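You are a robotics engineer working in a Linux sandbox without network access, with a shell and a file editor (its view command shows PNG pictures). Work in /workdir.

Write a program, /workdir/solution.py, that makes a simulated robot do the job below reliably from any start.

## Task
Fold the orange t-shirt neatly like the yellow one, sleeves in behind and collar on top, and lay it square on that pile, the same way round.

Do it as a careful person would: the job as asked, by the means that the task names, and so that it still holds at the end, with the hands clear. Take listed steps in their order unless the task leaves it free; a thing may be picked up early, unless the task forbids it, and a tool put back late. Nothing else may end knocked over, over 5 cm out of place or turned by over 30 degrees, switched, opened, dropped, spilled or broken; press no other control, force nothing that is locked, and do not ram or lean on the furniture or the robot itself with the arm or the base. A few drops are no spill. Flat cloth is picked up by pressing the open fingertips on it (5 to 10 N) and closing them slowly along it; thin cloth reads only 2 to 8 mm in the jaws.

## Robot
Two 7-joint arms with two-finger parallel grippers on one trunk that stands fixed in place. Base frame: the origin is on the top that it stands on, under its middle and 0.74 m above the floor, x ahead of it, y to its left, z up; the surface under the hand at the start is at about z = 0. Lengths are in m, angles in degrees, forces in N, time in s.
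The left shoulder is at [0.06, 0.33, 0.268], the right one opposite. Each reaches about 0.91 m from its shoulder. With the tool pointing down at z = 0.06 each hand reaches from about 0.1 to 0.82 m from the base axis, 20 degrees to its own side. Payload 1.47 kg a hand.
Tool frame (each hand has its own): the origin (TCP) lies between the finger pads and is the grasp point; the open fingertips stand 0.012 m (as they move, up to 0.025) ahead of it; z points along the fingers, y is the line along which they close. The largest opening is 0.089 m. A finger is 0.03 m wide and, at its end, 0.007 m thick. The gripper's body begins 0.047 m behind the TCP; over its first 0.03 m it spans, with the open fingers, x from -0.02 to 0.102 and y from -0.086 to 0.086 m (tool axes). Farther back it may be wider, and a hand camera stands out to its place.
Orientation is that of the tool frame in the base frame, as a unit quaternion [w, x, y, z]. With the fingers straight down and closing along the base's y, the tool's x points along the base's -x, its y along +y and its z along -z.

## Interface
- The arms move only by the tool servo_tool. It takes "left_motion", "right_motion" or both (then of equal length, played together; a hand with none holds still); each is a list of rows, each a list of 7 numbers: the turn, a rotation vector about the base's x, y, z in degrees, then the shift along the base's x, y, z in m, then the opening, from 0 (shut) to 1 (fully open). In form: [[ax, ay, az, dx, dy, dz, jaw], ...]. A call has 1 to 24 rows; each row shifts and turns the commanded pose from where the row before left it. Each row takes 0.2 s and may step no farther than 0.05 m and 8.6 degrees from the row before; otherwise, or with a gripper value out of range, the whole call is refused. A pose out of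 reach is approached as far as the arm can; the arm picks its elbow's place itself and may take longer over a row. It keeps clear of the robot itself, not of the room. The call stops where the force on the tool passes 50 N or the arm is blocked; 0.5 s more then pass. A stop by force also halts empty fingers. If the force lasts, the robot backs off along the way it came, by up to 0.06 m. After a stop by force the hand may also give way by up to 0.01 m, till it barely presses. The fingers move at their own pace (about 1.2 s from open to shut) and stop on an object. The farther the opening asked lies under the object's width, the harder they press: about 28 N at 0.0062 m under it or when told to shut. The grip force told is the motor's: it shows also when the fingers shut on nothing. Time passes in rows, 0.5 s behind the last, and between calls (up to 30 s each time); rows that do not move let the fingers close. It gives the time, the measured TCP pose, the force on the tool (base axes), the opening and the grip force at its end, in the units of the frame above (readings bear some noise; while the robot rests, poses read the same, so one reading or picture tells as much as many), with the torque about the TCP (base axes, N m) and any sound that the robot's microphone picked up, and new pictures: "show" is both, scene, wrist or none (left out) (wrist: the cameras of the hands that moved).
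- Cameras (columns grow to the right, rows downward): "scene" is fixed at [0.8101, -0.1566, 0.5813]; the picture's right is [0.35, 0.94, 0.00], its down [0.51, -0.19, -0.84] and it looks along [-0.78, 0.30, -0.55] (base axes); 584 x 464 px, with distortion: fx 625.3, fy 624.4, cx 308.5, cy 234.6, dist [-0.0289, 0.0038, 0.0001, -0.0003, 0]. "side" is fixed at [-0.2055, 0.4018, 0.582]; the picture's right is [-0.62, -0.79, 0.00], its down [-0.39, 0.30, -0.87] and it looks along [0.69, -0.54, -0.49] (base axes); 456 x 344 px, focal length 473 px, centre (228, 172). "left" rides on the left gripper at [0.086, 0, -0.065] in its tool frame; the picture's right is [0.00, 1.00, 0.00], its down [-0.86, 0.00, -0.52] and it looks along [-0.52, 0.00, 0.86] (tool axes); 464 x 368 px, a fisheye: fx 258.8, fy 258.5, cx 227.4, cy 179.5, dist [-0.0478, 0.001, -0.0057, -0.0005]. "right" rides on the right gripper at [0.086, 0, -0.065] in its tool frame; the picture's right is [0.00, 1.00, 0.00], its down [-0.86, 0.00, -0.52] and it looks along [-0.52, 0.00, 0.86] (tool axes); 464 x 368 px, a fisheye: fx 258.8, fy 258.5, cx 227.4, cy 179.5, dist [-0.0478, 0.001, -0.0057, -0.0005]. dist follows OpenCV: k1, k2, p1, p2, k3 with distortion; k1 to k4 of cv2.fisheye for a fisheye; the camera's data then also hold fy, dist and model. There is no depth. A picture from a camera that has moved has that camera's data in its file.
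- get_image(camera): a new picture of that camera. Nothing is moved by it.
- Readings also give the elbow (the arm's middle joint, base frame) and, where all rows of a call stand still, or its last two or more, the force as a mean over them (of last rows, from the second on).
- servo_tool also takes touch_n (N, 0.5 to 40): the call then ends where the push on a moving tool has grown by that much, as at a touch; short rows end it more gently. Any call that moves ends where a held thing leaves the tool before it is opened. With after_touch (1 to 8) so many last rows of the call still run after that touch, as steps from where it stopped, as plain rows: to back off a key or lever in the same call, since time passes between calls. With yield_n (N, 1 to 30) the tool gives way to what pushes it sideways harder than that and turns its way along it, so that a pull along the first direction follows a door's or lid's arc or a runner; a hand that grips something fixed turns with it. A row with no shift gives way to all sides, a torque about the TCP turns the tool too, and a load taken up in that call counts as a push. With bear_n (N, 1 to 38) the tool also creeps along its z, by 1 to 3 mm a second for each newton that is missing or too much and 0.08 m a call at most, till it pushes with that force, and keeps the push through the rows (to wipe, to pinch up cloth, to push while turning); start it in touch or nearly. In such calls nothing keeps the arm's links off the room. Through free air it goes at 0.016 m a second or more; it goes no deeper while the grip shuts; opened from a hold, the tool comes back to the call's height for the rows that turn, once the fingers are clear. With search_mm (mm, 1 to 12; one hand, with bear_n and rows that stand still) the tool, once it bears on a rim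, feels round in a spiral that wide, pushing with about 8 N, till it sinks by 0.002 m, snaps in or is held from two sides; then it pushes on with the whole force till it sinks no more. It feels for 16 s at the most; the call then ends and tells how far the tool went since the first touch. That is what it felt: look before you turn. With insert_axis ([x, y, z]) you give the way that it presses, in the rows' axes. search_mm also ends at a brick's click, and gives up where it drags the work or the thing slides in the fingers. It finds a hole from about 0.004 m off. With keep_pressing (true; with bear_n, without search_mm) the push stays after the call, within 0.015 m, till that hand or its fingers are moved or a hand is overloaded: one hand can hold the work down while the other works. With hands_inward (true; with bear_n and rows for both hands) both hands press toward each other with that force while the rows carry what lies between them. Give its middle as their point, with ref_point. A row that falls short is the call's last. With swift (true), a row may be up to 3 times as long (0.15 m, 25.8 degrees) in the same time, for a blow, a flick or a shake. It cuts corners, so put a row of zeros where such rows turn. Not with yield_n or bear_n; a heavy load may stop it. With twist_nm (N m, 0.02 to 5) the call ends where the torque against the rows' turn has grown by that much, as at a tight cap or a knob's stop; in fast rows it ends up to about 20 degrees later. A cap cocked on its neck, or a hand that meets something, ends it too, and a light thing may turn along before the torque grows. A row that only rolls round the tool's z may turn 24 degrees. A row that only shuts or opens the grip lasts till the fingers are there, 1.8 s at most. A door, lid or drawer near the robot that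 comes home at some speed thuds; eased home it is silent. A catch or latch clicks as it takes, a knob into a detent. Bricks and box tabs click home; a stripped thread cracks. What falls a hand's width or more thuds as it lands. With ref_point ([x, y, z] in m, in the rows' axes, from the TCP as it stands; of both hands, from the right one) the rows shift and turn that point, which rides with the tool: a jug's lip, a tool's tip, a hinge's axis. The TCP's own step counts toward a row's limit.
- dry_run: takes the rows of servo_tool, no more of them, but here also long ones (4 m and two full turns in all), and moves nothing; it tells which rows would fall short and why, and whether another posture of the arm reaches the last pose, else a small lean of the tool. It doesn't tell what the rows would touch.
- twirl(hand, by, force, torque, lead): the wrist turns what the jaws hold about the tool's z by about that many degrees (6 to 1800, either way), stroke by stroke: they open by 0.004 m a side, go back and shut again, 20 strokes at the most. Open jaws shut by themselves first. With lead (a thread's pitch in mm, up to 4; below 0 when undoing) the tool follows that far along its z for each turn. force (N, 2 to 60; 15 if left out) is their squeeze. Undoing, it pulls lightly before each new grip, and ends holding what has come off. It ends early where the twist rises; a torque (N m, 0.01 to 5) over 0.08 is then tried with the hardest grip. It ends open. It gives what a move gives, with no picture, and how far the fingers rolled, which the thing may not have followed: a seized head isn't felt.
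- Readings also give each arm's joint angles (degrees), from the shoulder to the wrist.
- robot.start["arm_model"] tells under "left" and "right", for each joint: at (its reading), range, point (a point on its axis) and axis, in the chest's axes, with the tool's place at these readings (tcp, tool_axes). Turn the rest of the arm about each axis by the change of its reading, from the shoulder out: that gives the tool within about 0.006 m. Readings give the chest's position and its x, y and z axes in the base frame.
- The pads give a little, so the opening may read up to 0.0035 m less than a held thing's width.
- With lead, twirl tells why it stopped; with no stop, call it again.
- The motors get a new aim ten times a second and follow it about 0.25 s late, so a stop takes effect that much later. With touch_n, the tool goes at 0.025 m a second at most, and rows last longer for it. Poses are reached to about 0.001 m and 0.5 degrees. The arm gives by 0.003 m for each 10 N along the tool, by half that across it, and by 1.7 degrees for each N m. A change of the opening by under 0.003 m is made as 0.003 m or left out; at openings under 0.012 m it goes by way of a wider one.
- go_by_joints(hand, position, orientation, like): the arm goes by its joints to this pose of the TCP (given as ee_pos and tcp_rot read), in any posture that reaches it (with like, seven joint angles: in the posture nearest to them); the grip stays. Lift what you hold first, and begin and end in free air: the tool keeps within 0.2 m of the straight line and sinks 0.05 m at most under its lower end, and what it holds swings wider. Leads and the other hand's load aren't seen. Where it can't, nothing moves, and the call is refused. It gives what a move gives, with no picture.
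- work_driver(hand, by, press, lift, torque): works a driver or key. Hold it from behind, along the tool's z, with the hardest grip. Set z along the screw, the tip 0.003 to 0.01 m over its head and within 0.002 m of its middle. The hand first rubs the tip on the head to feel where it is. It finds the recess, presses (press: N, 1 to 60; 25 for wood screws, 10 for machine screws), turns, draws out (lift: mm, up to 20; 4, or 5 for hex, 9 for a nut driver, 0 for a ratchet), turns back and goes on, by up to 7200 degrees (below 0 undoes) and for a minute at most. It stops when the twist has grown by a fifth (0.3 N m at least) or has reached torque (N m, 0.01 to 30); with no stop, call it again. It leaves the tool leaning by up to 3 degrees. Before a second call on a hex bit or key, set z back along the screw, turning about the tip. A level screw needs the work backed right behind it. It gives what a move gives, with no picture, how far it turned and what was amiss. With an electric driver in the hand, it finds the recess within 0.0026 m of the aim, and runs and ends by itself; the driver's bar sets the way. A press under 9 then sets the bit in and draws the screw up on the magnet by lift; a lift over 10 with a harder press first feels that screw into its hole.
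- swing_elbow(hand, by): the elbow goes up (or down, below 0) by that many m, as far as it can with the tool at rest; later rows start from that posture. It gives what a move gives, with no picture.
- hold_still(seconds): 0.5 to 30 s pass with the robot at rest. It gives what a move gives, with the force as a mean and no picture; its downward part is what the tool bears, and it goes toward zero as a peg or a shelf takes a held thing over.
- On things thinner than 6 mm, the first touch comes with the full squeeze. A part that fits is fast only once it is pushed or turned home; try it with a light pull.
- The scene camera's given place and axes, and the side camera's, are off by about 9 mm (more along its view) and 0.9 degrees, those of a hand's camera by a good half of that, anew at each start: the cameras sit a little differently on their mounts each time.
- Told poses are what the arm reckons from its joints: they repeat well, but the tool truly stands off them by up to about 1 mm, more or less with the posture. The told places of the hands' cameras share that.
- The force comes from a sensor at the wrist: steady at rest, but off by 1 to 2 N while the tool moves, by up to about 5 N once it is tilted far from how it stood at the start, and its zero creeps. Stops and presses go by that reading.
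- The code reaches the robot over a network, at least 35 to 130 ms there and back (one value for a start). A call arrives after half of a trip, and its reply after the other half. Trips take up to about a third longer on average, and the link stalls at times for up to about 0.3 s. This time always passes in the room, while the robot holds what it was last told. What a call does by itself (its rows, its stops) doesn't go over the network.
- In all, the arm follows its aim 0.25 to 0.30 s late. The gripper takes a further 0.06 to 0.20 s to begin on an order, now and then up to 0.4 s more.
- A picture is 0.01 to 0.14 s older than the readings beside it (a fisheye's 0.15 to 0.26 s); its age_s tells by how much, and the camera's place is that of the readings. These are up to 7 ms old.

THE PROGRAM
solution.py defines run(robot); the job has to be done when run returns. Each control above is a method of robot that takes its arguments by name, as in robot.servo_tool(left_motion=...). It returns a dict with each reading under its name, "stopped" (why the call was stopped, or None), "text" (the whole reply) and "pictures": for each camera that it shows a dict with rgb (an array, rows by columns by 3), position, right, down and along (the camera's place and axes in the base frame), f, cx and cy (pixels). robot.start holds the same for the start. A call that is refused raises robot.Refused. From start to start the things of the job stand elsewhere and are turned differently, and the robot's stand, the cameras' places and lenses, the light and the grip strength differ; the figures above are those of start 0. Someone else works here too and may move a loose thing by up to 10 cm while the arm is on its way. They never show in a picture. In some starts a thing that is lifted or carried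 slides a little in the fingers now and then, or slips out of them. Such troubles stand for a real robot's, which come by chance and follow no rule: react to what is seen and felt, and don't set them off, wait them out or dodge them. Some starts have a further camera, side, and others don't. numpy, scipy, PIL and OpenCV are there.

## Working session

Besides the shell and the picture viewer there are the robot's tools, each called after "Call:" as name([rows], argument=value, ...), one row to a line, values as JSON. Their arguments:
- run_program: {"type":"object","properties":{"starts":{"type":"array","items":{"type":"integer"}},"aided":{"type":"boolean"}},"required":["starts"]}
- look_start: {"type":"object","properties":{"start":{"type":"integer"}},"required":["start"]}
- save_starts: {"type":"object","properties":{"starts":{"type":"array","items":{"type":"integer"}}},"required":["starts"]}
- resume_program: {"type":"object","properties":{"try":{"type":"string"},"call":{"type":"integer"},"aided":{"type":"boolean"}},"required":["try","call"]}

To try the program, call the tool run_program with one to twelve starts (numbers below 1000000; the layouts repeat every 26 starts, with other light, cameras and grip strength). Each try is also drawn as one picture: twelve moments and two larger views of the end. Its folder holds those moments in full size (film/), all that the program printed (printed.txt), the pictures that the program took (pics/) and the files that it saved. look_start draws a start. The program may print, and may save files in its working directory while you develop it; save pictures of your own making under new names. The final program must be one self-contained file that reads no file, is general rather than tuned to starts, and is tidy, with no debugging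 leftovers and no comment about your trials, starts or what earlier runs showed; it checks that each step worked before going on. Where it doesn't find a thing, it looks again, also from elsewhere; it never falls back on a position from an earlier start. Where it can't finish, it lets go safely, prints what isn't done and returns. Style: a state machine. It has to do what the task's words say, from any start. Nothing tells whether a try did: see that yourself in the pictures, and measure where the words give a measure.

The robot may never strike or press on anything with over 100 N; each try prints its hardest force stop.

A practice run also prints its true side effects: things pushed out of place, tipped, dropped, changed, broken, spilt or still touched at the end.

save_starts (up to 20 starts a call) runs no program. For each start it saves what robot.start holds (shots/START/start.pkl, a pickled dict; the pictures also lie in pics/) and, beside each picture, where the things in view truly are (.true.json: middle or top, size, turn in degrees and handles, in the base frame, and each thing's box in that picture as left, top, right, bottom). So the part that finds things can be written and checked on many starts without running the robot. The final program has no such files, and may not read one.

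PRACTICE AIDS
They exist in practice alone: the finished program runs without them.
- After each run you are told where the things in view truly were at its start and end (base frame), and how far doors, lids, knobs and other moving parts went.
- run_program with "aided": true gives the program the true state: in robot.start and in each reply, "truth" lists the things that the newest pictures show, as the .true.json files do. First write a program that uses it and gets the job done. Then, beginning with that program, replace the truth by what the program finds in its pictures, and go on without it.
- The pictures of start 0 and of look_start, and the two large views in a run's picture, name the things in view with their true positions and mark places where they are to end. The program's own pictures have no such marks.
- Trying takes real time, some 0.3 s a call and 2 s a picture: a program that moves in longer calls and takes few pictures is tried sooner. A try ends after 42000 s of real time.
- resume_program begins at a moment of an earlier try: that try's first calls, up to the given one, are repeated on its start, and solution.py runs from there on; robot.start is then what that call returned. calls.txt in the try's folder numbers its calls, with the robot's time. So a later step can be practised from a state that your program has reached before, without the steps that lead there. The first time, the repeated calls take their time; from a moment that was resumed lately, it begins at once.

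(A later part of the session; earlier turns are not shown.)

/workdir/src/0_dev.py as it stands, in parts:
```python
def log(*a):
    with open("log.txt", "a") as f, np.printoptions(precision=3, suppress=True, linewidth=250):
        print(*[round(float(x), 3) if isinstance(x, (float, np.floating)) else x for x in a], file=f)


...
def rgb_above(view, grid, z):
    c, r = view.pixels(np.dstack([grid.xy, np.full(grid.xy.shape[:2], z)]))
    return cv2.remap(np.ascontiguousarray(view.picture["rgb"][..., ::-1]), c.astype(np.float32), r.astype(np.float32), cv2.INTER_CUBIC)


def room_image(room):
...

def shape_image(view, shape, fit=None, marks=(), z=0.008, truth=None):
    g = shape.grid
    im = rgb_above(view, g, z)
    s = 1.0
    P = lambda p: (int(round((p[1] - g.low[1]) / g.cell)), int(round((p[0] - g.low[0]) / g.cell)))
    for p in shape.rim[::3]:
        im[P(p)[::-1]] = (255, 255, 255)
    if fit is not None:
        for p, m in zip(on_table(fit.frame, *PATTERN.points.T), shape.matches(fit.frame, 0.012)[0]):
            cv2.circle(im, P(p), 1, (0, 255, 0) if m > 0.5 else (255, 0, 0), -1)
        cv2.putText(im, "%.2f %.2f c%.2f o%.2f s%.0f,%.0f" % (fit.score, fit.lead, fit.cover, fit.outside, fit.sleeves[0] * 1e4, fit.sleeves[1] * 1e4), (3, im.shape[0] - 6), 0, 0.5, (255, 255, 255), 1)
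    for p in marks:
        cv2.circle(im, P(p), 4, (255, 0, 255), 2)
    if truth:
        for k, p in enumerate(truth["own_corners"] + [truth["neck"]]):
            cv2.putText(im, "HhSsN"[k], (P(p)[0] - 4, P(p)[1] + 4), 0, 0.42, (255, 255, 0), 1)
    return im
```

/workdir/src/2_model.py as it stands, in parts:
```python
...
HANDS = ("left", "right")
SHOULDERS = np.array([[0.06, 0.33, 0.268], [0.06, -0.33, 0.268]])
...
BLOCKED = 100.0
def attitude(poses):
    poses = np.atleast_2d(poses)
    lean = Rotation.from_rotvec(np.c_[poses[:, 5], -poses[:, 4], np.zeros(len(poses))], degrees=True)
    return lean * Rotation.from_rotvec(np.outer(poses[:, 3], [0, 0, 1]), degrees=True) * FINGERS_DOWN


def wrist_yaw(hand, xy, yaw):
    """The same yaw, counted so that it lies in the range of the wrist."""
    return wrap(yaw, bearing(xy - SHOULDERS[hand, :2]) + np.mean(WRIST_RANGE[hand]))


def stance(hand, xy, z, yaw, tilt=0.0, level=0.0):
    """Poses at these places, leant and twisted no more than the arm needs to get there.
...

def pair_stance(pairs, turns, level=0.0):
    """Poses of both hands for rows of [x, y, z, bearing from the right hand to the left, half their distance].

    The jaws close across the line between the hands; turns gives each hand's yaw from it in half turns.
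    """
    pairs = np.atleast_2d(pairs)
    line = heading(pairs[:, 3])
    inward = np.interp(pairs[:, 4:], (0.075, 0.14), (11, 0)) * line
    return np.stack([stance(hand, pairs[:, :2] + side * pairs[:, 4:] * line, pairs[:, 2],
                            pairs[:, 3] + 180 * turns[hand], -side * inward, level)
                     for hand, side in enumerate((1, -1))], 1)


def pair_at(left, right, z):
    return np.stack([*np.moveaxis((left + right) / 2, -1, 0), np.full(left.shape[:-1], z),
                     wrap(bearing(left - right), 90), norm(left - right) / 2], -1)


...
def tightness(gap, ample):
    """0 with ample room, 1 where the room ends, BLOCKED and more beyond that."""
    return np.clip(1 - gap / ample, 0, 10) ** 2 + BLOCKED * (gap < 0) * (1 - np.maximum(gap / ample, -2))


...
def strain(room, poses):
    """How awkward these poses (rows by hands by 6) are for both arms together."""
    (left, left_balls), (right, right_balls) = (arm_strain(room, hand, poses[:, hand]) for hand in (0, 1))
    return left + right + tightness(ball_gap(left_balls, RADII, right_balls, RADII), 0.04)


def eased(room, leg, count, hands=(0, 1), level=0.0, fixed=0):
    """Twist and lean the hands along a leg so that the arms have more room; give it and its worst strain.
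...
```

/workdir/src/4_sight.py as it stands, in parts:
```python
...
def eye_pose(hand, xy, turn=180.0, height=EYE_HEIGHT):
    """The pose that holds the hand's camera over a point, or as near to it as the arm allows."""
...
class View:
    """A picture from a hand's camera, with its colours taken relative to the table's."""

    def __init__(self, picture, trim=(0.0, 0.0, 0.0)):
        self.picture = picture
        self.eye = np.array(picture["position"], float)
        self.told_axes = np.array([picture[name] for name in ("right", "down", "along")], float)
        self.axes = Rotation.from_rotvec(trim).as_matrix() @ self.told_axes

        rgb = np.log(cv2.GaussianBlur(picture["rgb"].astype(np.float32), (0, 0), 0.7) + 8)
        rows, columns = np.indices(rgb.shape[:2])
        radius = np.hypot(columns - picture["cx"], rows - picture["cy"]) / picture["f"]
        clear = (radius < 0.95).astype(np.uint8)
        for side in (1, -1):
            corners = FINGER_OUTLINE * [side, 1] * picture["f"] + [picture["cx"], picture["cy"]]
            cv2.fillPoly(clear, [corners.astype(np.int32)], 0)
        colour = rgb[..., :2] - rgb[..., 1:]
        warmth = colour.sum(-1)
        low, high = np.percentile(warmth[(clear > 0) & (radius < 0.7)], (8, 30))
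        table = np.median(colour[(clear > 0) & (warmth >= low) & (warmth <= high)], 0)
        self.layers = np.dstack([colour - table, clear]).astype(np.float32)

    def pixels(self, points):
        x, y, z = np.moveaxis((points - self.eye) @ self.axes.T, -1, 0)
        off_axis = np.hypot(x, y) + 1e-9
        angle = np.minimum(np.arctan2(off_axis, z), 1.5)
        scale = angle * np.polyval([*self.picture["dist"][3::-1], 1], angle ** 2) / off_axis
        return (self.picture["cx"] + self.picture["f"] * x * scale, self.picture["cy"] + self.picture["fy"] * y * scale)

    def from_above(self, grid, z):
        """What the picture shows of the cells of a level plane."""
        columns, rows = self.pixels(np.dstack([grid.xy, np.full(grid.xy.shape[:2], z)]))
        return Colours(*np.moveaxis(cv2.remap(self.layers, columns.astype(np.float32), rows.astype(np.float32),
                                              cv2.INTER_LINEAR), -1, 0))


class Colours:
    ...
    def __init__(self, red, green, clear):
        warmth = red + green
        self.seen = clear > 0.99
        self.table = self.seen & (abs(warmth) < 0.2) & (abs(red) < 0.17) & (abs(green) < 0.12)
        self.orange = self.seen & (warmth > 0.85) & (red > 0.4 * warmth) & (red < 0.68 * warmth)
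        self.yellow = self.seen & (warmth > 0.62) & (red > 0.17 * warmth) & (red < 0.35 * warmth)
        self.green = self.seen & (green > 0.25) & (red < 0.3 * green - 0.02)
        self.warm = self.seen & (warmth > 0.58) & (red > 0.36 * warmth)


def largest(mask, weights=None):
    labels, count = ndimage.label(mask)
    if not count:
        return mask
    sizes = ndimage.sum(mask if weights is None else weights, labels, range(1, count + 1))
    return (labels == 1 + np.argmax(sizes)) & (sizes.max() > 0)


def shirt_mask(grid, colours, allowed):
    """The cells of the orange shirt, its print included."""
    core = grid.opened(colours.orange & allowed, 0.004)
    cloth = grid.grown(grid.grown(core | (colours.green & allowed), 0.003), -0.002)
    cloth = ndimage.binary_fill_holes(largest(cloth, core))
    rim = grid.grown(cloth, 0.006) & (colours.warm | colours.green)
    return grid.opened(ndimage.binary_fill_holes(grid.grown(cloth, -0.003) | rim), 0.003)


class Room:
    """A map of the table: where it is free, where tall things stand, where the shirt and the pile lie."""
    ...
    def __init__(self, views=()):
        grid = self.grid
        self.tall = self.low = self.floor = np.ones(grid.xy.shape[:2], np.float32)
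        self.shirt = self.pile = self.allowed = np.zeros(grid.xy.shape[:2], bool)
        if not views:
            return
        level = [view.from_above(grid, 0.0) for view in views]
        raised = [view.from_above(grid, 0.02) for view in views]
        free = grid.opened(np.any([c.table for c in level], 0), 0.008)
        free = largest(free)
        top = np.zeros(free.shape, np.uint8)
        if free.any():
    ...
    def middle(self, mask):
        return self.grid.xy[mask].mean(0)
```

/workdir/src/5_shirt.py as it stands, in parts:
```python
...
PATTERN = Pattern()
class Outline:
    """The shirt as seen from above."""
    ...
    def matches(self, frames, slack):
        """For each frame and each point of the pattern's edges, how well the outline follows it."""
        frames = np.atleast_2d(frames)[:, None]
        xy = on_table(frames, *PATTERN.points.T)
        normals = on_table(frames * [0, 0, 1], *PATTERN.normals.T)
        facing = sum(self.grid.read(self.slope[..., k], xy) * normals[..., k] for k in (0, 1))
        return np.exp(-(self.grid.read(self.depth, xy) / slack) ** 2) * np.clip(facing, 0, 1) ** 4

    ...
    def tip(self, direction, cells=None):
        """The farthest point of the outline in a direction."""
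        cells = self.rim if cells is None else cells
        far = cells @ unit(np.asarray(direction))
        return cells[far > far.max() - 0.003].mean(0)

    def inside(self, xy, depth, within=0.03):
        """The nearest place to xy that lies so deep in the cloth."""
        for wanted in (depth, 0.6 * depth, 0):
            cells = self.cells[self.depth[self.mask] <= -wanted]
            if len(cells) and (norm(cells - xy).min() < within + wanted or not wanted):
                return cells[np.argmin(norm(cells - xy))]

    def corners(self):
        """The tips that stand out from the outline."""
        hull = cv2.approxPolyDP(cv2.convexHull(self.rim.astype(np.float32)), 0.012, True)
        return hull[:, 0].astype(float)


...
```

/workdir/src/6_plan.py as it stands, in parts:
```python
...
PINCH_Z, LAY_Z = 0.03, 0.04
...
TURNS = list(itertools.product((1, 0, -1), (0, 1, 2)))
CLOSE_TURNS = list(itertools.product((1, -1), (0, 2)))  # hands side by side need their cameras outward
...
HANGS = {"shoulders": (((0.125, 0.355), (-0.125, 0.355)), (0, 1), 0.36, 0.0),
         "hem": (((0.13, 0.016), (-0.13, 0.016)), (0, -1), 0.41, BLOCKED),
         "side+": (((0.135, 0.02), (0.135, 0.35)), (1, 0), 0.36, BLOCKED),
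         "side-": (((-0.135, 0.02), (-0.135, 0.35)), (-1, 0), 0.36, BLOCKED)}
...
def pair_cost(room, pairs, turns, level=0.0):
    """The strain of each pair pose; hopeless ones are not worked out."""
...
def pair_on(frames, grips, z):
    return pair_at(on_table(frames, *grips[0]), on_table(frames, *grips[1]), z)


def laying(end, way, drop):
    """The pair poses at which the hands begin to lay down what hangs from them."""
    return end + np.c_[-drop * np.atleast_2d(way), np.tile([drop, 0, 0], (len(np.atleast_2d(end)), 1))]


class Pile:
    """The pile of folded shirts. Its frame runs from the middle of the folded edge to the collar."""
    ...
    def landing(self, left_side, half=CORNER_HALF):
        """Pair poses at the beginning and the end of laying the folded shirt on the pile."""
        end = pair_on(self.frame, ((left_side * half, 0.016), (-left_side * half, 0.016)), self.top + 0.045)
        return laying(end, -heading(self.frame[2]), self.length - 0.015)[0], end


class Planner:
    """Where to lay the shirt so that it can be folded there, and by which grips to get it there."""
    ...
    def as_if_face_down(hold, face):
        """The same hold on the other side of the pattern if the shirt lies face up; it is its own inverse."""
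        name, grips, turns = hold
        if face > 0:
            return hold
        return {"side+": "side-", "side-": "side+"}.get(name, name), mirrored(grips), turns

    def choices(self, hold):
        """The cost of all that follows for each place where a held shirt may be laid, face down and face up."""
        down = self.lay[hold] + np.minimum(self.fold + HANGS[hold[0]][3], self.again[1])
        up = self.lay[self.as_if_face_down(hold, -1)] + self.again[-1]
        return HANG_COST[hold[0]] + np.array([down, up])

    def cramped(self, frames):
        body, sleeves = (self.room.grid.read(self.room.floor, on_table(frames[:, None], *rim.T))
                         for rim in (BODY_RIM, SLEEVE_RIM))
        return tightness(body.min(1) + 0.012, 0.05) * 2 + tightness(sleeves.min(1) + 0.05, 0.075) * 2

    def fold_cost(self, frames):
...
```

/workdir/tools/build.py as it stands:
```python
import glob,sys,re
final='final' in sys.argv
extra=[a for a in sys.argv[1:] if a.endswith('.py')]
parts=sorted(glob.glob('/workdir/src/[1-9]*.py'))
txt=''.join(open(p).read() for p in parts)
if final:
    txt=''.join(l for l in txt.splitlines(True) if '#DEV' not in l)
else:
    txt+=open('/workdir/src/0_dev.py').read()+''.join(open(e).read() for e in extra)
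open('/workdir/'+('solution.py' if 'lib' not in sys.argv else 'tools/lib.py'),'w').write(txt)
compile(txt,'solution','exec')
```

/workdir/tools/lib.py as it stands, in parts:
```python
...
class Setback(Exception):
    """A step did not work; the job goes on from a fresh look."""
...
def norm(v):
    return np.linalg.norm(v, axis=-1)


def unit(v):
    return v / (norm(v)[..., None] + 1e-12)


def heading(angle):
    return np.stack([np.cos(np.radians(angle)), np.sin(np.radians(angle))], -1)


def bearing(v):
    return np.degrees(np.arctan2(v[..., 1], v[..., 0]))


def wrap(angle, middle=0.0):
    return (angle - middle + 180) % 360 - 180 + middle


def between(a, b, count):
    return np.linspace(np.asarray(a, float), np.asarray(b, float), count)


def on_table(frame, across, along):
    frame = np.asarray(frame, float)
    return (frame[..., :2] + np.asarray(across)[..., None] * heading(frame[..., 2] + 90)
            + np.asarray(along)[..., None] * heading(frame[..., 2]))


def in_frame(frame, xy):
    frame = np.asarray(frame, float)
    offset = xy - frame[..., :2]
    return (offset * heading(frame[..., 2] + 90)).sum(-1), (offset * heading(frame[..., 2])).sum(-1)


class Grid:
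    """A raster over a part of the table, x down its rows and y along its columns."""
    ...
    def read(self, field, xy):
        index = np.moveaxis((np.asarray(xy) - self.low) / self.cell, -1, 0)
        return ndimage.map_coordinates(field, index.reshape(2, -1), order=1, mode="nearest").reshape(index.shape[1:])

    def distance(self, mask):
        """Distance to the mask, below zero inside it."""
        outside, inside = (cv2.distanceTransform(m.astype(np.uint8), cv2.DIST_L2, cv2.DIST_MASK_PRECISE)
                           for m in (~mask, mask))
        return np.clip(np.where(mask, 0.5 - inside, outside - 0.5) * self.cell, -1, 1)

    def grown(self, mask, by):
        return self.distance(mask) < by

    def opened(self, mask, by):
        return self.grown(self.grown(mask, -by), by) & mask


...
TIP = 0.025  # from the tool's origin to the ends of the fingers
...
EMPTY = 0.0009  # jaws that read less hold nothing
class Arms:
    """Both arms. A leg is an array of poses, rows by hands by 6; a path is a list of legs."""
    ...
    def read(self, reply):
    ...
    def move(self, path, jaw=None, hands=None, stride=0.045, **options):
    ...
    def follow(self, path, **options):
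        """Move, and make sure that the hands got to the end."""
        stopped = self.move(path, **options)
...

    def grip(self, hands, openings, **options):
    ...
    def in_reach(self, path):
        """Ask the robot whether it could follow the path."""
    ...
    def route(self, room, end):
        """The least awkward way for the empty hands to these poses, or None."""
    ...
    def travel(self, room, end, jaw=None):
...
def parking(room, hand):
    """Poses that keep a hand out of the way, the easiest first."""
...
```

View /workdir/view/a.png

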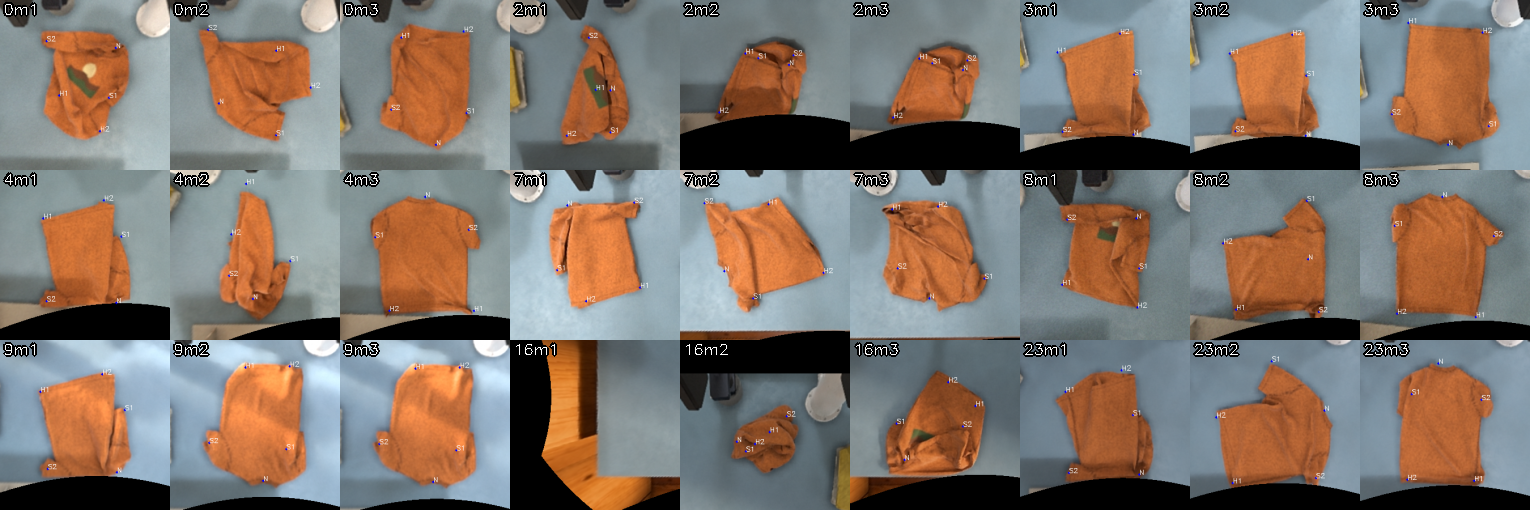

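View /workdir/view/layouts.png

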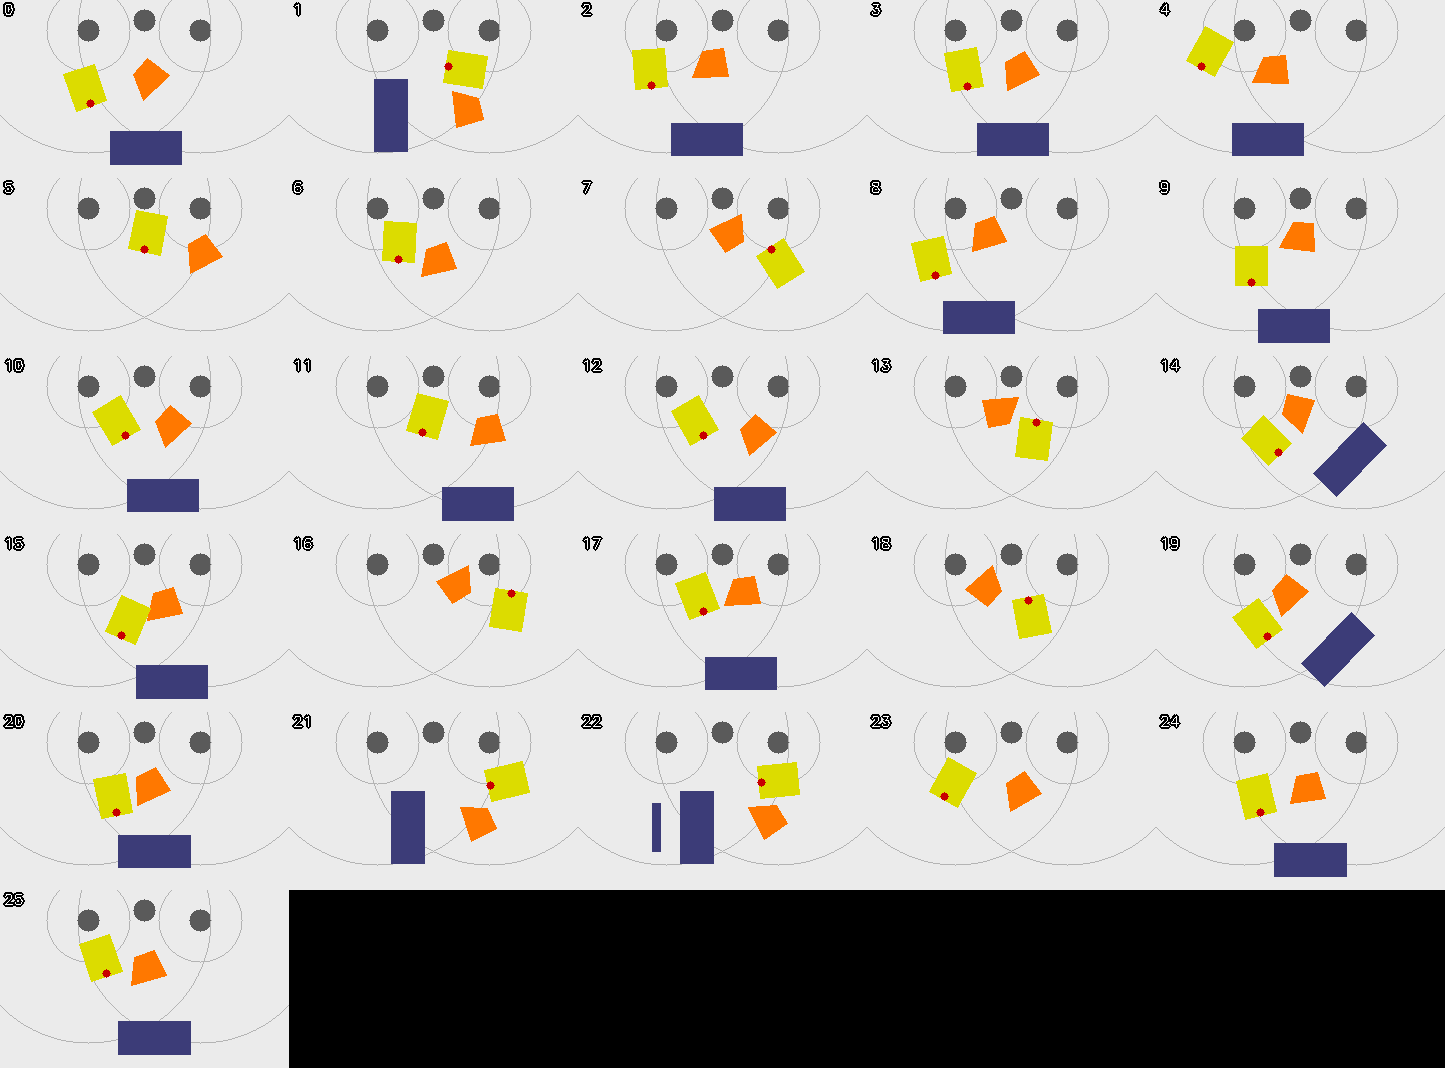

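```bash
cd /workdir; python - <<'E'
import re
p='src/4_sight.py'; s=open(p).read()
s=s.replace('''        self.told_axes = np.array([picture[name] for name in ("right", "down", "along")], float)
        self.axes = Rotation.from_rotvec(trim).as_matrix() @ self.told_axes
''','''        self.axes = self.trimmed_axes(trim)
''').replace("def __init__(self, picture, trim=(0.0, 0.0, 0.0)):","def __init__(self, picture, trim=(0.0, 0.0)):")
s=s.replace('''    def pixels(self, points):''','''    def trimmed_axes(self, trim):
        told = np.array([self.picture[name] for name in ("right", "down", "along")], float)
        return Rotation.from_rotvec([*trim, 0], degrees=True).as_matrix() @ told

    def pixels(self, points):''')
s=s.replace('''        warmth = red + green
        self.seen''','''        self.warmth = warmth = red + green
        self.seen''')
s=s.replace('''        self.tall = self.low = self.floor = np.ones(grid.xy.shape[:2], np.float32)
''','''        self.tall = self.low = self.floor = np.zeros(grid.xy.shape[:2], np.float32)
''')
s=s.replace('''    core = grid.opened(colours.orange & allowed, 0.004)
    cloth = grid.grown(grid.grown(core | (colours.green & allowed), 0.003), -0.002)
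''','''    core = grid.opened(colours.orange & allowed, 0.004)
    cloth = grid.opened(colours.warm & allowed, 0.006) | core | (colours.green & allowed)
    cloth = grid.grown(grid.grown(cloth, 0.003), -0.002)
''')
s=s.replace('''def largest(mask, weights=None):''','''def camera_trim(views, grid, known):
    """The small turn of a camera at which its pictures, taken as it turned on the spot, agree best."""
    shared = known & grid.grown(np.all([view.from_above(grid, 0.015).seen for view in views], 0), -0.03)

    def mismatch(trim):
        maps = []
        for view in views:
            view.axes = view.trimmed_axes(trim)
            maps.append(cv2.GaussianBlur(np.clip(view.from_above(grid, 0.015).warmth, 0.35, 0.8), (0, 0), 1.5)[shared])
        return np.var(maps, 0).sum()

    found = optimize.minimize(mismatch, np.zeros(2), method="Nelder-Mead",
                              options={"initial_simplex": [[0, 0], [0.6, 0], [0, 0.6]], "xatol": 0.02, "fatol": 1.0})
    return found.x if norm(found.x) < 3 else np.zeros(2)


def largest(mask, weights=None):''')
open(p,'w').write(s)

p='src/5_shirt.py'; s=open(p).read()
s+='''

class Box:
    """The rectangle that a folded shape fills. Its frame lies in the middle of the near end."""

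    def __init__(self, shape, direction, spread=15):
        rim = shape.rim - shape.middle
        normals = np.stack([shape.grid.read(shape.slope[..., k], shape.rim) for k in (0, 1)], -1)

        def sides(angle):
            ways = heading(angle + np.array([0, 90, 180, 270]))
            reach, facing = rim @ ways.T, normals @ ways.T > 0.8
            edges = np.array([np.median(r[f]) if f.any() else r.max() for r, f in zip(reach.T, facing.T)])
            return edges + shape.grid.cell / 2, reach - edges

        angle = min(direction + np.arange(-spread, spread + 0.1, 0.5), key=lambda a: abs(sides(a)[1].max(1)).mean())
        (far, left, near, right), beyond = sides(angle)
        self.frame = np.r_[on_table([*shape.middle, angle], (left - right) / 2, -near), angle]
        self.width, self.length = left + right, far + near
        self.middle = on_table(self.frame, 0, self.length / 2)
        self.proud = beyond.max(0)  # how far anything stands out at the far end, left, near end and right
        self.fill = shape.area / (self.width * self.length)
'''
open(p,'w').write(s)

p='src/2_model.py'; s=open(p).read()
s+='''

def eased_path(room, legs, levels, hands=(0, 1), start=None):
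    """Ease legs one after another, each beginning as the one before ends; give them and the worst strain."""
    path, worst = [], 0.0
    for leg, level in zip(legs, levels):
        if start is not None:
            leg = leg.copy()
            leg[..., 3:] += np.linspace(1, 0, len(leg))[:, None, None] * (start - leg[0])[:, 3:]
        leg, most = eased(room, leg, *((2, hands, level, 0) if start is None else (3, hands, level, 1)))
        path.append(leg)
        worst, start = max(worst, most), leg[-1]
        if worst >= BLOCKED:
            break
    return path, worst
'''
open(p,'w').write(s)
E
cat > src/7_eyes.py <<'E'


# ------------------------------------------------------------------------------ going to look

STATIONS = ((0.36, 0.16), (0.42, 0.45))  # of the left camera; the right one stands opposite
FAR_STATIONS = ((0.62, 0.2), (0.2, 0.7))


class Eyes:
    """The hands' cameras, and the map of the room that they give."""

    def __init__(self, arms):
        self.arms = arms
        self.room = Room()
        self.views = []
        self.trims = np.zeros((2, 2))

    def view(self, hand):
        reply = self.arms.robot.get_image(camera=HANDS[hand])
        return View(reply["pictures"][HANDS[hand]], self.trims[hand])

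    def survey(self):
        """Map the room, from farther out too if the shirt or the pile does not show."""
        self.views = []
        for stations in (STATIONS, FAR_STATIONS):
            for x, y in stations:
                poses = np.array([eye_pose(hand, np.array([x, side * y])) for hand, side in enumerate((1, -1))])
                self.arms.travel(self.room, poses, jaw=1.0)
                self.views += [self.view(hand) for hand in (0, 1)]
            self.room = Room(self.views)
            if self.room.shirt.any() and self.room.pile.any():
                break
        keep("room", room_image(self.room))  #DEV

    def look(self, hand, xy, turn=180.0):
        options = np.array([[eye_pose(hand, xy, turn), aside][::1 - 2 * hand] for aside in parking(self.room, 1 - hand)])
        self.arms.travel(self.room, options[np.argmin(strain(self.room, options).round())], jaw=1.0)
        return self.view(hand)

    def looks(self, xy):
        """Views of a place from above, the best first."""
        hands = np.argsort(abs(norm(xy - SHOULDERS[:, :2]) - 0.48))
        for turn, hand in itertools.product((180.0, 110.0, 250.0), hands):
            try:
                yield self.look(int(hand), xy, turn)
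            except Setback:
                continue

    def calibrate(self, xy):
        grid = Grid(xy - 0.45, xy + 0.45, 0.004)
        known = self.room.grid.read(self.room.allowed.astype(float), grid.xy) > 0.99
        for hand in (0, 1):
            out = xy - SHOULDERS[hand, :2]
            spot = SHOULDERS[hand, :2] + unit(out) * np.clip(norm(out), 0.42, 0.48)
            self.trims[hand] = camera_trim([self.look(hand, spot, turn) for turn in (90.0, 270.0, 180.0)], grid, known)
        log("trims", self.trims.ravel())  #DEV

    def shirt(self, xy, z=0.005):
        """The outline of the shirt, which is thought to lie round xy, at this height."""
        for _ in range(3):
            grid = Grid(xy - 0.42, xy + 0.42, 0.002)
            allowed = self.room.grid.read(self.room.allowed.astype(float), grid.xy) > 0.5
            for view in self.looks(xy):
                colours = view.from_above(grid, z)
                mask = shirt_mask(grid, colours, allowed)
                if mask.sum() * grid.cell ** 2 > 0.008 and colours.seen[grid.grown(mask, 0.008)].all():
                    break
            else:
                raise Setback("the shirt does not show whole")
            shape = Outline(grid, mask, colours.green)
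            shape.view, shape.z = view, z  #DEV
            if norm(shape.middle - xy) < 0.07:
                break
            xy = shape.middle
        return shape

    def pile(self):
        """The pile. Its collar is at the end where the yellow shirt's shoulders leave the corners empty."""
        xy = self.room.middle(self.room.pile)
        grid = Grid(xy - 0.25, xy + 0.25, 0.002)

        def disagreement(z):
            maps = [view.from_above(grid, z) for view in self.views]
            yellow, seen = np.sum([c.yellow for c in maps], 0), np.sum([c.seen for c in maps], 0)
            return (yellow * (seen - yellow)).sum()

        z = min(np.arange(0.005, 0.1, 0.005), key=disagreement)
        for view in self.looks(xy):
            colours = view.from_above(grid, z)
            mask = ndimage.binary_fill_holes(largest(grid.opened(colours.yellow, 0.004)))
            if mask.sum() * grid.cell ** 2 < 0.02 or not colours.seen[grid.grown(mask, 0.008)].all():
                continue
            shape = Outline(grid, mask, colours.green)
            longest = np.linalg.svd(shape.cells - shape.middle, full_matrices=False)[2][0]
            box = Box(shape, bearing(longest), 25)
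            along = in_frame(box.frame, shape.cells)[1]
            ends = [(abs(along - end) < 0.012).sum() for end in (0.012, box.length - 0.012)]
            if ends[0] < ends[1]:
                box = Box(shape, box.frame[2] + 180, 2)
            shape.view, shape.z = view, z  #DEV
            keep("pile", shape_image(shape, box=box))  #DEV
            log("pile", box.middle, wrap(box.frame[2]), box.width, box.length, "z", z, "ends", ends, "fill", box.fill, box.proud)  #DEV
            return Pile(box.frame, box.width, box.length, z + 0.011)
        raise Setback("the pile does not show whole")
E
cat > src/8_hands.py <<'E'


# ------------------------------------------------------------------------------- handling cloth

FINGER_HALF_WIDTH = 0.015
TRAILING_LEAN = 20.0  # as cloth is put down the fingers point back along it, so that its end falls flat


def by_fingertips(leg, hands):
    """The leg shifted so that leaning fingers end where upright ones would."""
    leg = leg.copy()
    for hand in hands:
        lean = np.radians(norm(leg[:, hand, 4:]))
        leg[:, hand, :2] -= TIP * np.sin(lean)[:, None] * unit(leg[:, hand, 4:])
        leg[:, hand, 2] += TIP * (np.cos(lean) - 1) + FINGER_HALF_WIDTH * np.sin(lean) * 0.7
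    return leg


def raised(pose, by):
    return pose + np.eye(len(pose))[2] * by


def arc(start, end, height, count=13):
    """Rows from start to end, with z in the third column going over an arc of this height."""
    angles = np.linspace(0, np.pi, count)
    rows = start + np.outer((1 - np.cos(angles)) / 2, end - start)
    rows[:, 2] += height * np.sin(angles)
    return rows


def trailing(way, count):
    return -TRAILING_LEAN * np.outer(np.clip(np.linspace(-0.5, 1.2, count), 0, 1), unit(way))


class Hands:
    """The ways to take up cloth and put it down."""

    def __init__(self, arms, eyes):
        self.arms, self.eyes = arms, eyes

    def choose(self, plans, hands_of=lambda plan: (0, 1)):
        """Of plans (cost, legs, levels, ...) in rising cost, the one that the arms can follow best, eased."""
        tried = []
        for plan in plans:
            if len(tried) >= 8 or tried and min(tried)[0] < plan[0] + 2:
                break
            path, worst = eased_path(self.eyes.room, plan[1], plan[2], hands_of(plan))
            path = [by_fingertips(leg, hands_of(plan)) for leg in path]
            tried.append((plan[0] + worst, len(tried), worst, path, plan))
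        log("choose", [(round(t[4][0], 1), round(t[2], 1)) for t in tried])  #DEV
        for _, _, worst, path, plan in sorted(tried):
            approach = self.arms.route(self.eyes.room, path[0][0]) if worst < BLOCKED else None
            if approach and self.arms.in_reach(approach + path):
                return path, plan
        raise Setback("the arms cannot make this move")

    def pinch(self, hands, down, opening):
        """Go down this leg, press the open fingertips on the cloth and close them."""
        self.arms.travel(self.eyes.room, down[0], jaw=opening)
        self.arms.follow([down], hands=hands, stride=0.025)
        self.arms.grip(hands, (opening, opening / 2, 0), bear_n=7)
        if not self.holds(hands):
            raise Setback("the fingers caught no cloth")

    def holds(self, hands):
        return self.arms.widths[list(hands)].min() > EMPTY

    def put_down(self, hands, leg, way, opening=0.35, stride=0.045):
        """Carry the cloth along the leg, let go and draw the fingers off it."""
        self.arms.follow([leg], hands=hands, stride=stride)
        held = self.holds(hands)
        self.arms.grip(hands, (opening, opening))
        away = np.repeat(self.arms.poses[None], 2, 0)
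        for hand in hands:
            away[:, hand, :3] += np.c_[np.outer((0.018, 0.03), unit(way)), (0.015, 0.07)]
        self.arms.move([away[:1], away[1:]], hands=hands, stride=0.025)
        if not held:
            raise Setback("the cloth slipped from the fingers")

    def fold_with_one(self, start, end, height, opening=0.4):
        """Take the cloth at start and fold it over to end."""
        room, way = self.eyes.room, end[:2] - start[:2]
        over = arc(start, end, height)
        rows = np.r_[between(raised(start, 0.06), start, 3), over]
        level = np.r_[1, 1, 1, np.linspace(1, 0, len(over))]
        tilt = np.r_[np.zeros((3, 2)), trailing(way, len(over))]
        plans = []
        for hand, turn in itertools.product((0, 1), (90, -90)):
            yaw = wrist_yaw(hand, (start[:2] + end[:2]) / 2, bearing(way) + turn)
            poses = stance(hand, rows[:, :2], rows[:, 2], yaw, tilt, level)
            legs = [np.stack([poses, np.tile(aside, (len(poses), 1))][::1 - 2 * hand], 1)
                    for aside in parking(room, 1 - hand)]
            costs = [strain(room, leg).max() for leg in legs]
            leg = legs[np.argmin(np.round(costs))]
            plans.append((min(min(costs), 10) + abs(poses[:, 3] - yaw).max() / 10, [leg[:3], leg[3:]], [1, level[3:]], hand))
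        (down, over), (*_, hand) = self.choose(sorted(plans, key=lambda plan: plan[0]), lambda plan: plan[3:])
        self.pinch((hand,), down, opening)
        self.put_down((hand,), over, way, stride=0.022)

    def fold_with_both(self, starts, ends, z, end_z, height, opening=0.4):
        """Take the cloth at two places and fold it over to two others."""
        way = ends.mean(0) - starts.mean(0)
        plans = []
        for order, turns in itertools.product((1, -1), CLOSE_TURNS):
            start, end = pair_at(*starts[::order], z), pair_at(*ends[::order], end_z)
            end[3] = wrap(end[3], start[3])
            over = arc(start, end, height)
            level = np.linspace(1, 0, len(over))
            legs = [pair_stance(between(raised(start, 0.06), start, 3), turns, 1.0),
                    pair_stance(over, turns, level, trailing(way, len(over)))]
            plans.append((strain(self.eyes.room, np.concatenate(legs)).max() / BLOCKED, legs, [1, level]))
        (down, over), _ = self.choose(sorted(plans, key=lambda plan: plan[0])[:3])
        self.pinch((0, 1), down, opening)
        self.put_down((0, 1), over, way, stride=0.035)

    def hanging(self, cost, pick, start, end, turns, clearance=0.04):
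        """The plan to take cloth up at the pair pose pick, let it hang, and lay it from start to end."""
        room = self.eyes.room
        top = raised(start, clearance)
        over = np.r_[(2 * pick[:2] + top[:2]) / 3, top[2], (2 * pick[3] + top[3]) / 3, pick[4]]
        up = np.r_[between(pick, over, 7)[:-1], between(over, np.r_[top[:4], pick[4]], 7)]
        level = np.clip(np.linspace(1, -2, len(up)), 0, 1)
        legs = [pair_stance(between(raised(pick, 0.06), pick, 3), turns, 1.0), pair_stance(up, turns, level),
                self.laying_leg(top, start, end, turns)]
        swept = np.concatenate([between(*leg[:, :2], 5) for leg in legs[1][3:]])
        cost += tightness(room.grid.read(room.tall, swept).min() + 0.01, 0.12) * 4
        return cost, legs, [1, level, 0], top, start, end, turns

    @staticmethod
    def laying_leg(top, start, end, turns):
        pairs = np.r_[[top], between(start, end, 10)]
        return pair_stance(pairs, turns, 0.0, trailing(end[:2] - start[:2], len(pairs)))

    def stretch(self, most):
        """Part the hands till the cloth between them is taut; give half their distance."""
        arms = self.arms
        line = arms.poses[0, :2] - arms.poses[1, :2]
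        outward = np.zeros((2, 6))
        outward[:, :2] = np.outer((1, -1), unit(line))
        leg = arms.poses + np.arange(0, max(most - norm(line) / 2, 0.001), 0.005)[:, None, None] * outward
        leg = leg[:max(np.cumprod(strain(self.eyes.room, leg) < BLOCKED).sum(), 1)]
        stopped = arms.move([leg], hands=(0, 1), stride=0.005, touch_n=4) if len(leg) > 1 else None
        if stopped:
            arms.move([(arms.poses - 0.003 * outward)[None]], hands=(0, 1))
        tips = arms.poses[:, :3] + TIP * attitude(arms.poses).apply([0, 0, 1])
        return norm(tips[0] - tips[1]) / 2

    def hang(self, plans, opening=0.4, widest=None):
        """Hang the cloth from both hands and lay it out, first drawing it taut if widest is given."""
        (down, up, lay), (*_, top, start, end, turns) = self.choose(plans)
        self.pinch((0, 1), down, opening)
        self.arms.follow([up], hands=(0, 1))
        if widest is not None and self.holds((0, 1)):
            taut = self.stretch(widest)
            log("taut", taut)  #DEV
            for half in np.linspace(taut, min(taut, end[4]), 3):
                leg = self.laying_leg(*(np.r_[pair[:4], half] for pair in (top, start, end)), turns)
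                (leg,), worst = eased_path(self.eyes.room, [leg], [0], start=self.arms.poses)
                leg = by_fingertips(leg, (0, 1))
                if worst < BLOCKED and self.arms.in_reach([leg]):
                    lay = leg
                    break
        self.put_down((0, 1), lay, end[:2] - start[:2])
        return start, end
E
cat > src/9_job.py <<'E'


# --------------------------------------------------------------------------------------- the job

MOST_HANGS = 12
MOST_SETBACKS = 14


class Job:
    """A state machine: each state does one step, checks it and names the state to follow."""

    def __init__(self, robot):
        self.arms = Arms(robot)
        self.eyes = Eyes(self.arms)
        self.hands = Hands(self.arms, self.eyes)
        self.pile = self.planner = self.shape = self.fit = self.frame = None
        self.last_hang = self.last_way = None
        self.hangs = self.setbacks = 0
        self.flaps = []

    def prepare(self):
        self.eyes.survey()
        room = self.eyes.room
        if not (room.shirt.any() and room.pile.any()):
            raise Setback("the shirt or the pile is not to be seen")
        self.eyes.calibrate((room.middle(room.shirt) + room.middle(room.pile)) / 2)
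        return self.inspect

    def take_stock(self):
        """Map the room anew and measure the pile."""
        self.eyes.survey()
        if not (self.eyes.room.shirt.any() and self.eyes.room.pile.any()):
            raise Setback("the shirt or the pile is not to be seen")
        self.pile = self.eyes.pile()

    def inspect(self):
        """Tell whether the shirt lies flat and face down, at a place where it can be folded."""
        self.take_stock()
        self.planner = Planner(self.eyes.room, self.pile)
        self.shape = self.eyes.shirt(self.eyes.room.middle(self.eyes.room.shirt))
        self.fit = fit = self.shape.fit()
        keep("look", shape_image(self.shape, fit))  #DEV
        log("fit", fit.frame, fit.score, fit.cover, np.array(fit.sleeves) * 1e4, "print", self.shape.shows_print, {k: round(float(v), 2) for k, v in sorted(fit.parts.items())}, "foldcost", self.planner.fold_cost(fit.frame)[0])  #DEV
        if self.lies_flat() and not self.shape.shows_print and self.planner.fold_cost(fit.frame)[0] < BLOCKED:
            self.frame = fit.frame
            self.flaps = list(itertools.product((1, -1), ("hem", "sleeve")))
            return self.fold_side
        return self.spread if self.hangs < MOST_HANGS else None

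    def lies_flat(self):
        fit = self.fit
        return fit.score > 0.72 and fit.cover > 0.94 and min(fit.sleeves) > 12e-4

    def holds(self):
        """Pairs of places to hang the shirt by: the edge they are thought to be on, the places, a cost."""
        shape, fit = self.shape, self.fit
        if fit.score > 0.5 and fit.cover > 0.83:
            for name, (grips, *_) in HANGS.items():
                again = name == self.last_hang and not self.lies_flat()
                yield name, [shape.inside(on_table(fit.frame, *grip), 0.013) for grip in grips], 30 * again
            return
        if self.last_way is not None:
            back = bearing(-self.last_way)
            yield "hem", [shape.inside(shape.tip(heading(back + turn)), 0.013) for turn in (-45, 45)], 0
        tips = [shape.inside(corner, 0.015) for corner in shape.corners()]
        pairs = sorted(itertools.combinations(tips, 2), key=lambda pair: -norm(pair[0] - pair[1]))
        for rank, (a, b) in enumerate(pairs[:4]):
            yield None, [a, b], 20 + 10 * rank

    def hang_plans(self):
        """Ways to hang and lay the shirt, the most promising first."""
        planner, face = self.planner, -1 if self.shape.shows_print else 1
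        options = []
        for (name, places, doubt), order, turns in itertools.product(list(self.holds()), (1, -1), TURNS):
            pick = pair_at(*places[::order], PINCH_Z)
            edge = name or "shoulders"
            hold = planner.as_if_face_down((edge, HANGS[edge][0][::order], turns), face)
            costs = planner.choices(hold) if name else planner.blind_choices(hold)
            strained = min(pair_cost(self.eyes.room, pick, turns, 1.0)[0], 9 * BLOCKED)
            if pick[4] < 0.06 or strained > 4 * BLOCKED:
                continue
            for row, costs in enumerate(costs):
                for index in planner.best_places(costs):
                    options.append((doubt + min(strained, 15 + strained / 20) + costs[index], len(options),
                                    name, pick, planner.as_if_face_down(hold, 1 - 2 * row), planner.frames[index]))
        for cost, _, name, pick, (edge, grips, turns), frame in sorted(options):
            end = pair_on(frame, grips, LAY_Z)
            start = laying(end, on_table(frame * [0, 0, 1], *HANGS[edge][1]), HANGS[edge][2])[0]
            cost, legs, levels, *rest = self.hands.hanging(cost, pick, start, end, turns)
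            yield (cost, legs, levels, name, *rest)

    def spread(self):
        """Hang the shirt from both hands and lay it out again."""
        self.hangs += 1
        self.last_hang = self.last_way = None
        name, start, end = self.hands.hang(self.hang_plans(), widest=0.22)
        self.last_hang, self.last_way = name, unit(end[:2] - start[:2])
        return self.inspect

    def fold_side(self):
        """Fold the next corner of the hem, or the next sleeve, over onto the back."""
        side, part = self.flaps[0]
        shape, frame, half = self.shape, self.frame, self.pile.width / 2
        across, along = in_frame(frame, shape.rim)
        if part == "hem":
            start = on_table(frame, side * ((side * across)[(along > 0.01) & (along < 0.05)].max() - 0.014), 0.02)
            short, height = 0.017, 0.04
        else:
            outward = heading(frame[2] + side * 80)
            start = shape.inside(shape.tip(outward, shape.rim[(along > 0.26) & (along < 0.34)]), 0.013)
            short, height = -0.012, 0.07
        across, along = in_frame(frame, start)
        end = on_table(frame, side * (2 * half - short) - across, along)
        log("flap", side, part, across, along, "to", in_frame(frame, end)[0])  #DEV
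        self.hands.fold_with_one(np.r_[start, PINCH_Z], np.r_[end, LAY_Z], height)
        self.flaps.pop(0)
        self.shape = self.eyes.shirt(on_table(frame, 0, 0.21))
        across, along = in_frame(frame, self.shape.rim)  #DEV
        log("  extents", [[round(1000 * (s * across)[abs(along - u) < 0.01].max(initial=0)) for u in (0.02, 0.08, 0.14, 0.2, 0.26, 0.32, 0.36)] for s in (1, -1)], along.min(), along.max())  #DEV
        keep("flap", shape_image(self.shape, marks=[start, end]))  #DEV
        return self.fold_side if self.flaps else self.halve

    def halve(self):
        """Fold the hem up to the shoulders."""
        shape = self.eyes.shirt(on_table(self.frame, 0, 0.21), 0.01)
        box = Box(shape, self.frame[2])
        log("strip", box.frame, box.width, box.length, box.fill, box.proud)  #DEV
        keep("strip", shape_image(shape, box=box))  #DEV
        half = max(box.width / 2 - 0.02, 0.066)
        across = np.array([half, -half])
        self.hands.fold_with_both(on_table(box.frame, across, 0.014), on_table(box.frame, across, box.length - 0.045),
                                  PINCH_Z + 0.002, 0.05, 0.135)
        self.frame = np.r_[on_table(box.frame, 0, box.length / 2), box.frame[2]]
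        return self.stack

    def stack(self):
        """Take the folded shirt by its folded edge and turn it over onto the pile."""
        self.take_stock()
        shape = self.eyes.shirt(on_table(self.frame, 0, 0.11), 0.012)
        box = Box(shape, self.frame[2])
        log("packet", box.frame, box.width, box.length, box.fill, box.proud)  #DEV
        keep("packet", shape_image(shape, box=box))  #DEV
        half = max(box.width / 2 - 0.018, 0.066)
        plans = []
        for side, turns in itertools.product((1, -1), CLOSE_TURNS):
            pick = pair_on(box.frame, ((side * half, 0.016), (-side * half, 0.016)), PINCH_Z + 0.006)
            start, end = self.pile.landing(-side, half)
            if max(abs(pick[3] - 90), abs(end[3] - 90)) < 140:
                cost = pair_cost(self.eyes.room, np.array([pick, start, end]), turns).max() / BLOCKED
                cost, legs, levels, *rest = self.hands.hanging(cost, pick, start, end, turns)
                plans.append((cost, legs, levels, None, *rest))
        self.hands.hang(sorted(plans, key=lambda plan: plan[0]), opening=0.55)
        return self.check

    def check(self):
        shape = self.eyes.shirt(self.pile.middle, self.pile.top + 0.01)
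        box = Box(shape, self.pile.frame[2])
        log("result", np.array(in_frame(self.pile.frame, box.frame[:2])), wrap(box.frame[2] - self.pile.frame[2]), box.width, box.length, box.fill, box.proud)  #DEV
        keep("result", shape_image(shape, box=self.pile))  #DEV
        return None

    def let_go(self):
        """Lower what the hands hold, open them and lift them clear."""
        arms = self.arms
        shut = [hand for hand in (0, 1) if arms.jaws[hand] < 0.05]
        if shut:
            low = arms.poses.copy()
            low[shut, 2] = np.minimum(low[shut, 2], 0.1)
            leg = between(arms.poses, low, 12)
            arms.move([leg[:max(np.cumprod(strain(self.eyes.room, leg) < 2 * BLOCKED).sum(), 1)]])
            arms.grip(shut, (0.4, 0.4))
        high = arms.poses.copy()
        high[:, 2] = np.maximum(high[:, 2], 0.14)
        arms.move([high[None]])

    def run(self):
        state = self.prepare
        while state:
            log("STATE", state.__name__, self.arms.reading["time_s"])  #DEV
            try:
                state = state()
            except Setback as setback:
                log("SETBACK", setback)  #DEV
                self.let_go()
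                self.setbacks += 1
                if self.setbacks > MOST_SETBACKS:
                    return
                state = self.inspect if state == self.spread else state


def run(robot):
    Job(robot).run()
E
python - <<'E'
p='/workdir/src/8_hands.py'; s=open(p).read()
s=s.replace("(down, up, lay), (*_, top, start, end, turns) = self.choose(plans)","(down, up, lay), (*_, name, top, start, end, turns) = self.choose(plans)\n        log(\"hang\", name, \"pick\", down[-1, :, :2].ravel(), \"start\", start, \"end\", end, turns)  #DEV").replace("        return start, end\n","        return name, start, end\n")
open(p,'w').write(s)
p='/workdir/src/2_model.py'; s=open(p).read()
s=s.replace("def pair_stance(pairs, turns, level=0.0):","def pair_stance(pairs, turns, level=0.0, tilt=0.0):").replace("-side * inward, level)","tilt - side * inward, level)")
open(p,'w').write(s)
p='/workdir/src/6_plan.py'; s=open(p).read()
s=s.replace('''    def cramped(self, frames):''','''    def blind_choices(self, hold):
        """The same where it is not known which side will come up."""
        again = np.minimum(np.maximum(*self.again.values()), 30 + np.minimum(*self.again.values()))
        return np.array([self.lay[either] + again for either in (hold, self.as_if_face_down(hold, -1))])

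    def best_places(self, costs, count=2):
        """The cheapest places that lie well apart."""
        costs = costs.copy()
        for _ in range(count if len(costs) else 0):
            best = np.argmin(costs)
            yield best
            costs[(norm(self.frames[:, :2] - self.frames[best, :2]) < 0.06)
                  & (abs(wrap(self.frames[:, 2] - self.frames[best, 2])) < 20)] = np.inf

    def cramped(self, frames):''')
open(p,'w').write(s)
p='/workdir/src/0_dev.py'; s=open(p).read()
i=s.index('def shape_image')
s=s[:i]+'''def keep(name, im, n=[0]):
    n[0] += 1
    cv2.imwrite("k%02d_%s.png" % (n[0], name), im)
    log("  pic", n[0], name)


def shape_image(shape, fit=None, marks=(), box=None):
    g = shape.grid
    im = rgb_above(shape.view, g, shape.z)
    P = lambda p: (int(round((p[1] - g.low[1]) / g.cell)), int(round((p[0] - g.low[0]) / g.cell)))
    for p in shape.rim[::5]:
        im[P(p)[::-1]] = (255, 255, 255)
    if fit is not None:
        for p, m in zip(on_table(fit.frame, *PATTERN.points.T), shape.matches(fit.frame, 0.012)[0]):
            cv2.circle(im, P(p), 1, (0, 255, 0) if m > 0.5 else (255, 0, 0), -1)
    if box is not None:
        c = on_table(box.frame, np.array([1, 1, -1, -1]) * box.width / 2, np.array([0, 1, 1, 0]) * box.length)
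        for p in c:
            cv2.drawMarker(im, P(p), (255, 0, 0), cv2.MARKER_CROSS, 7)
        cv2.circle(im, P(on_table(box.frame, 0, box.length + 0.02)), 2, (0, 0, 255), -1)
    for p in marks:
        cv2.circle(im, P(p), 3, (255, 0, 255), 1)
    c = P(shape.middle); r = 150
    im = cv2.copyMakeBorder(im, r, r, r, r, 0)[c[1]:c[1] + 2 * r, c[0]:c[0] + 2 * r].copy()
    if fit is not None:
        cv2.putText(im, "%.2f c%.2f s%.0f,%.0f" % (fit.score, fit.cover, fit.sleeves[0] * 1e4, fit.sleeves[1] * 1e4), (3, im.shape[0] - 6), 0, 0.7, (255, 255, 255), 2)
    return im
'''
open(p,'w').write(s)
E
python tools/build.py lib && python tools/build.py && echo ok; cat runs/005_start0/calls.txt | head; ls runs/005_start0/pics; cat runs/005_start0/pics/002_left.json
```

```text
ok
1 1.6 s servo_tool
2 3.0 s servo_tool
3 4.6 s servo_tool
000_left.json
000_left.png
000_right.json
000_right.png
000_scene.json
000_scene.png
000_side.json
000_side.png
002_left.json
002_left.png
002_right.json
002_right.png
003_left.json
003_left.png
003_right.json
003_right.png
{"position": [0.2714, 0.2203, 0.5906], "right": [0.0022, 1.0, 0.0037], "down": [0.9816, -0.003, 0.191], "along": [0.191, 0.0032, -0.9816], "f": 258.8, "cx": 227.4, "cy": 179.5, "fy": 258.5, "dist": [-0.0478, 0.001, -0.0057, -0.0005], "model": "fisheye", "age_s": 0.186}
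```

```bash
cd /workdir; ls -la src solution.py tools/lib.py; wc -l src/*.py; python tools/build.py lib && python tools/build.py && echo ok
```

```text
-rw-r--r-- 1 agent agent 69247 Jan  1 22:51 solution.py
-rw-r--r-- 1 agent agent 69247 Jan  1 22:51 tools/lib.py

src:
total 92
drwxr-xr-x  2 agent agent 4096 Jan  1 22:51 .
drwxr-xr-x 10 agent agent 4096 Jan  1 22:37 ..
-rw-r--r--  1 agent agent 2763 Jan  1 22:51 0_dev.py
-rw-r--r--  1 agent agent 2653 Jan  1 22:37 1_geometry.py
-rw-r--r--  1 agent agent 9089 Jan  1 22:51 2_model.py
-rw-r--r--  1 agent agent 8048 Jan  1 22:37 3_arms.py
-rw-r--r--  1 agent agent 7825 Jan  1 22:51 4_sight.py
-rw-r--r--  1 agent agent 7681 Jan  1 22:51 5_shirt.py
-rw-r--r--  1 agent agent 8078 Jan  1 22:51 6_plan.py
-rw-r--r--  1 agent agent 4910 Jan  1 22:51 7_eyes.py
-rw-r--r--  1 agent agent 8497 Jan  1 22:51 8_hands.py
-rw-r--r--  1 agent agent 9703 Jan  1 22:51 9_job.py
   59 src/0_dev.py
   78 src/1_geometry.py
  179 src/2_model.py
  164 src/3_arms.py
  155 src/4_sight.py
  153 src/5_shirt.py
  147 src/6_plan.py
  104 src/7_eyes.py
  165 src/8_hands.py
  192 src/9_job.py
 1396 total
ok
```

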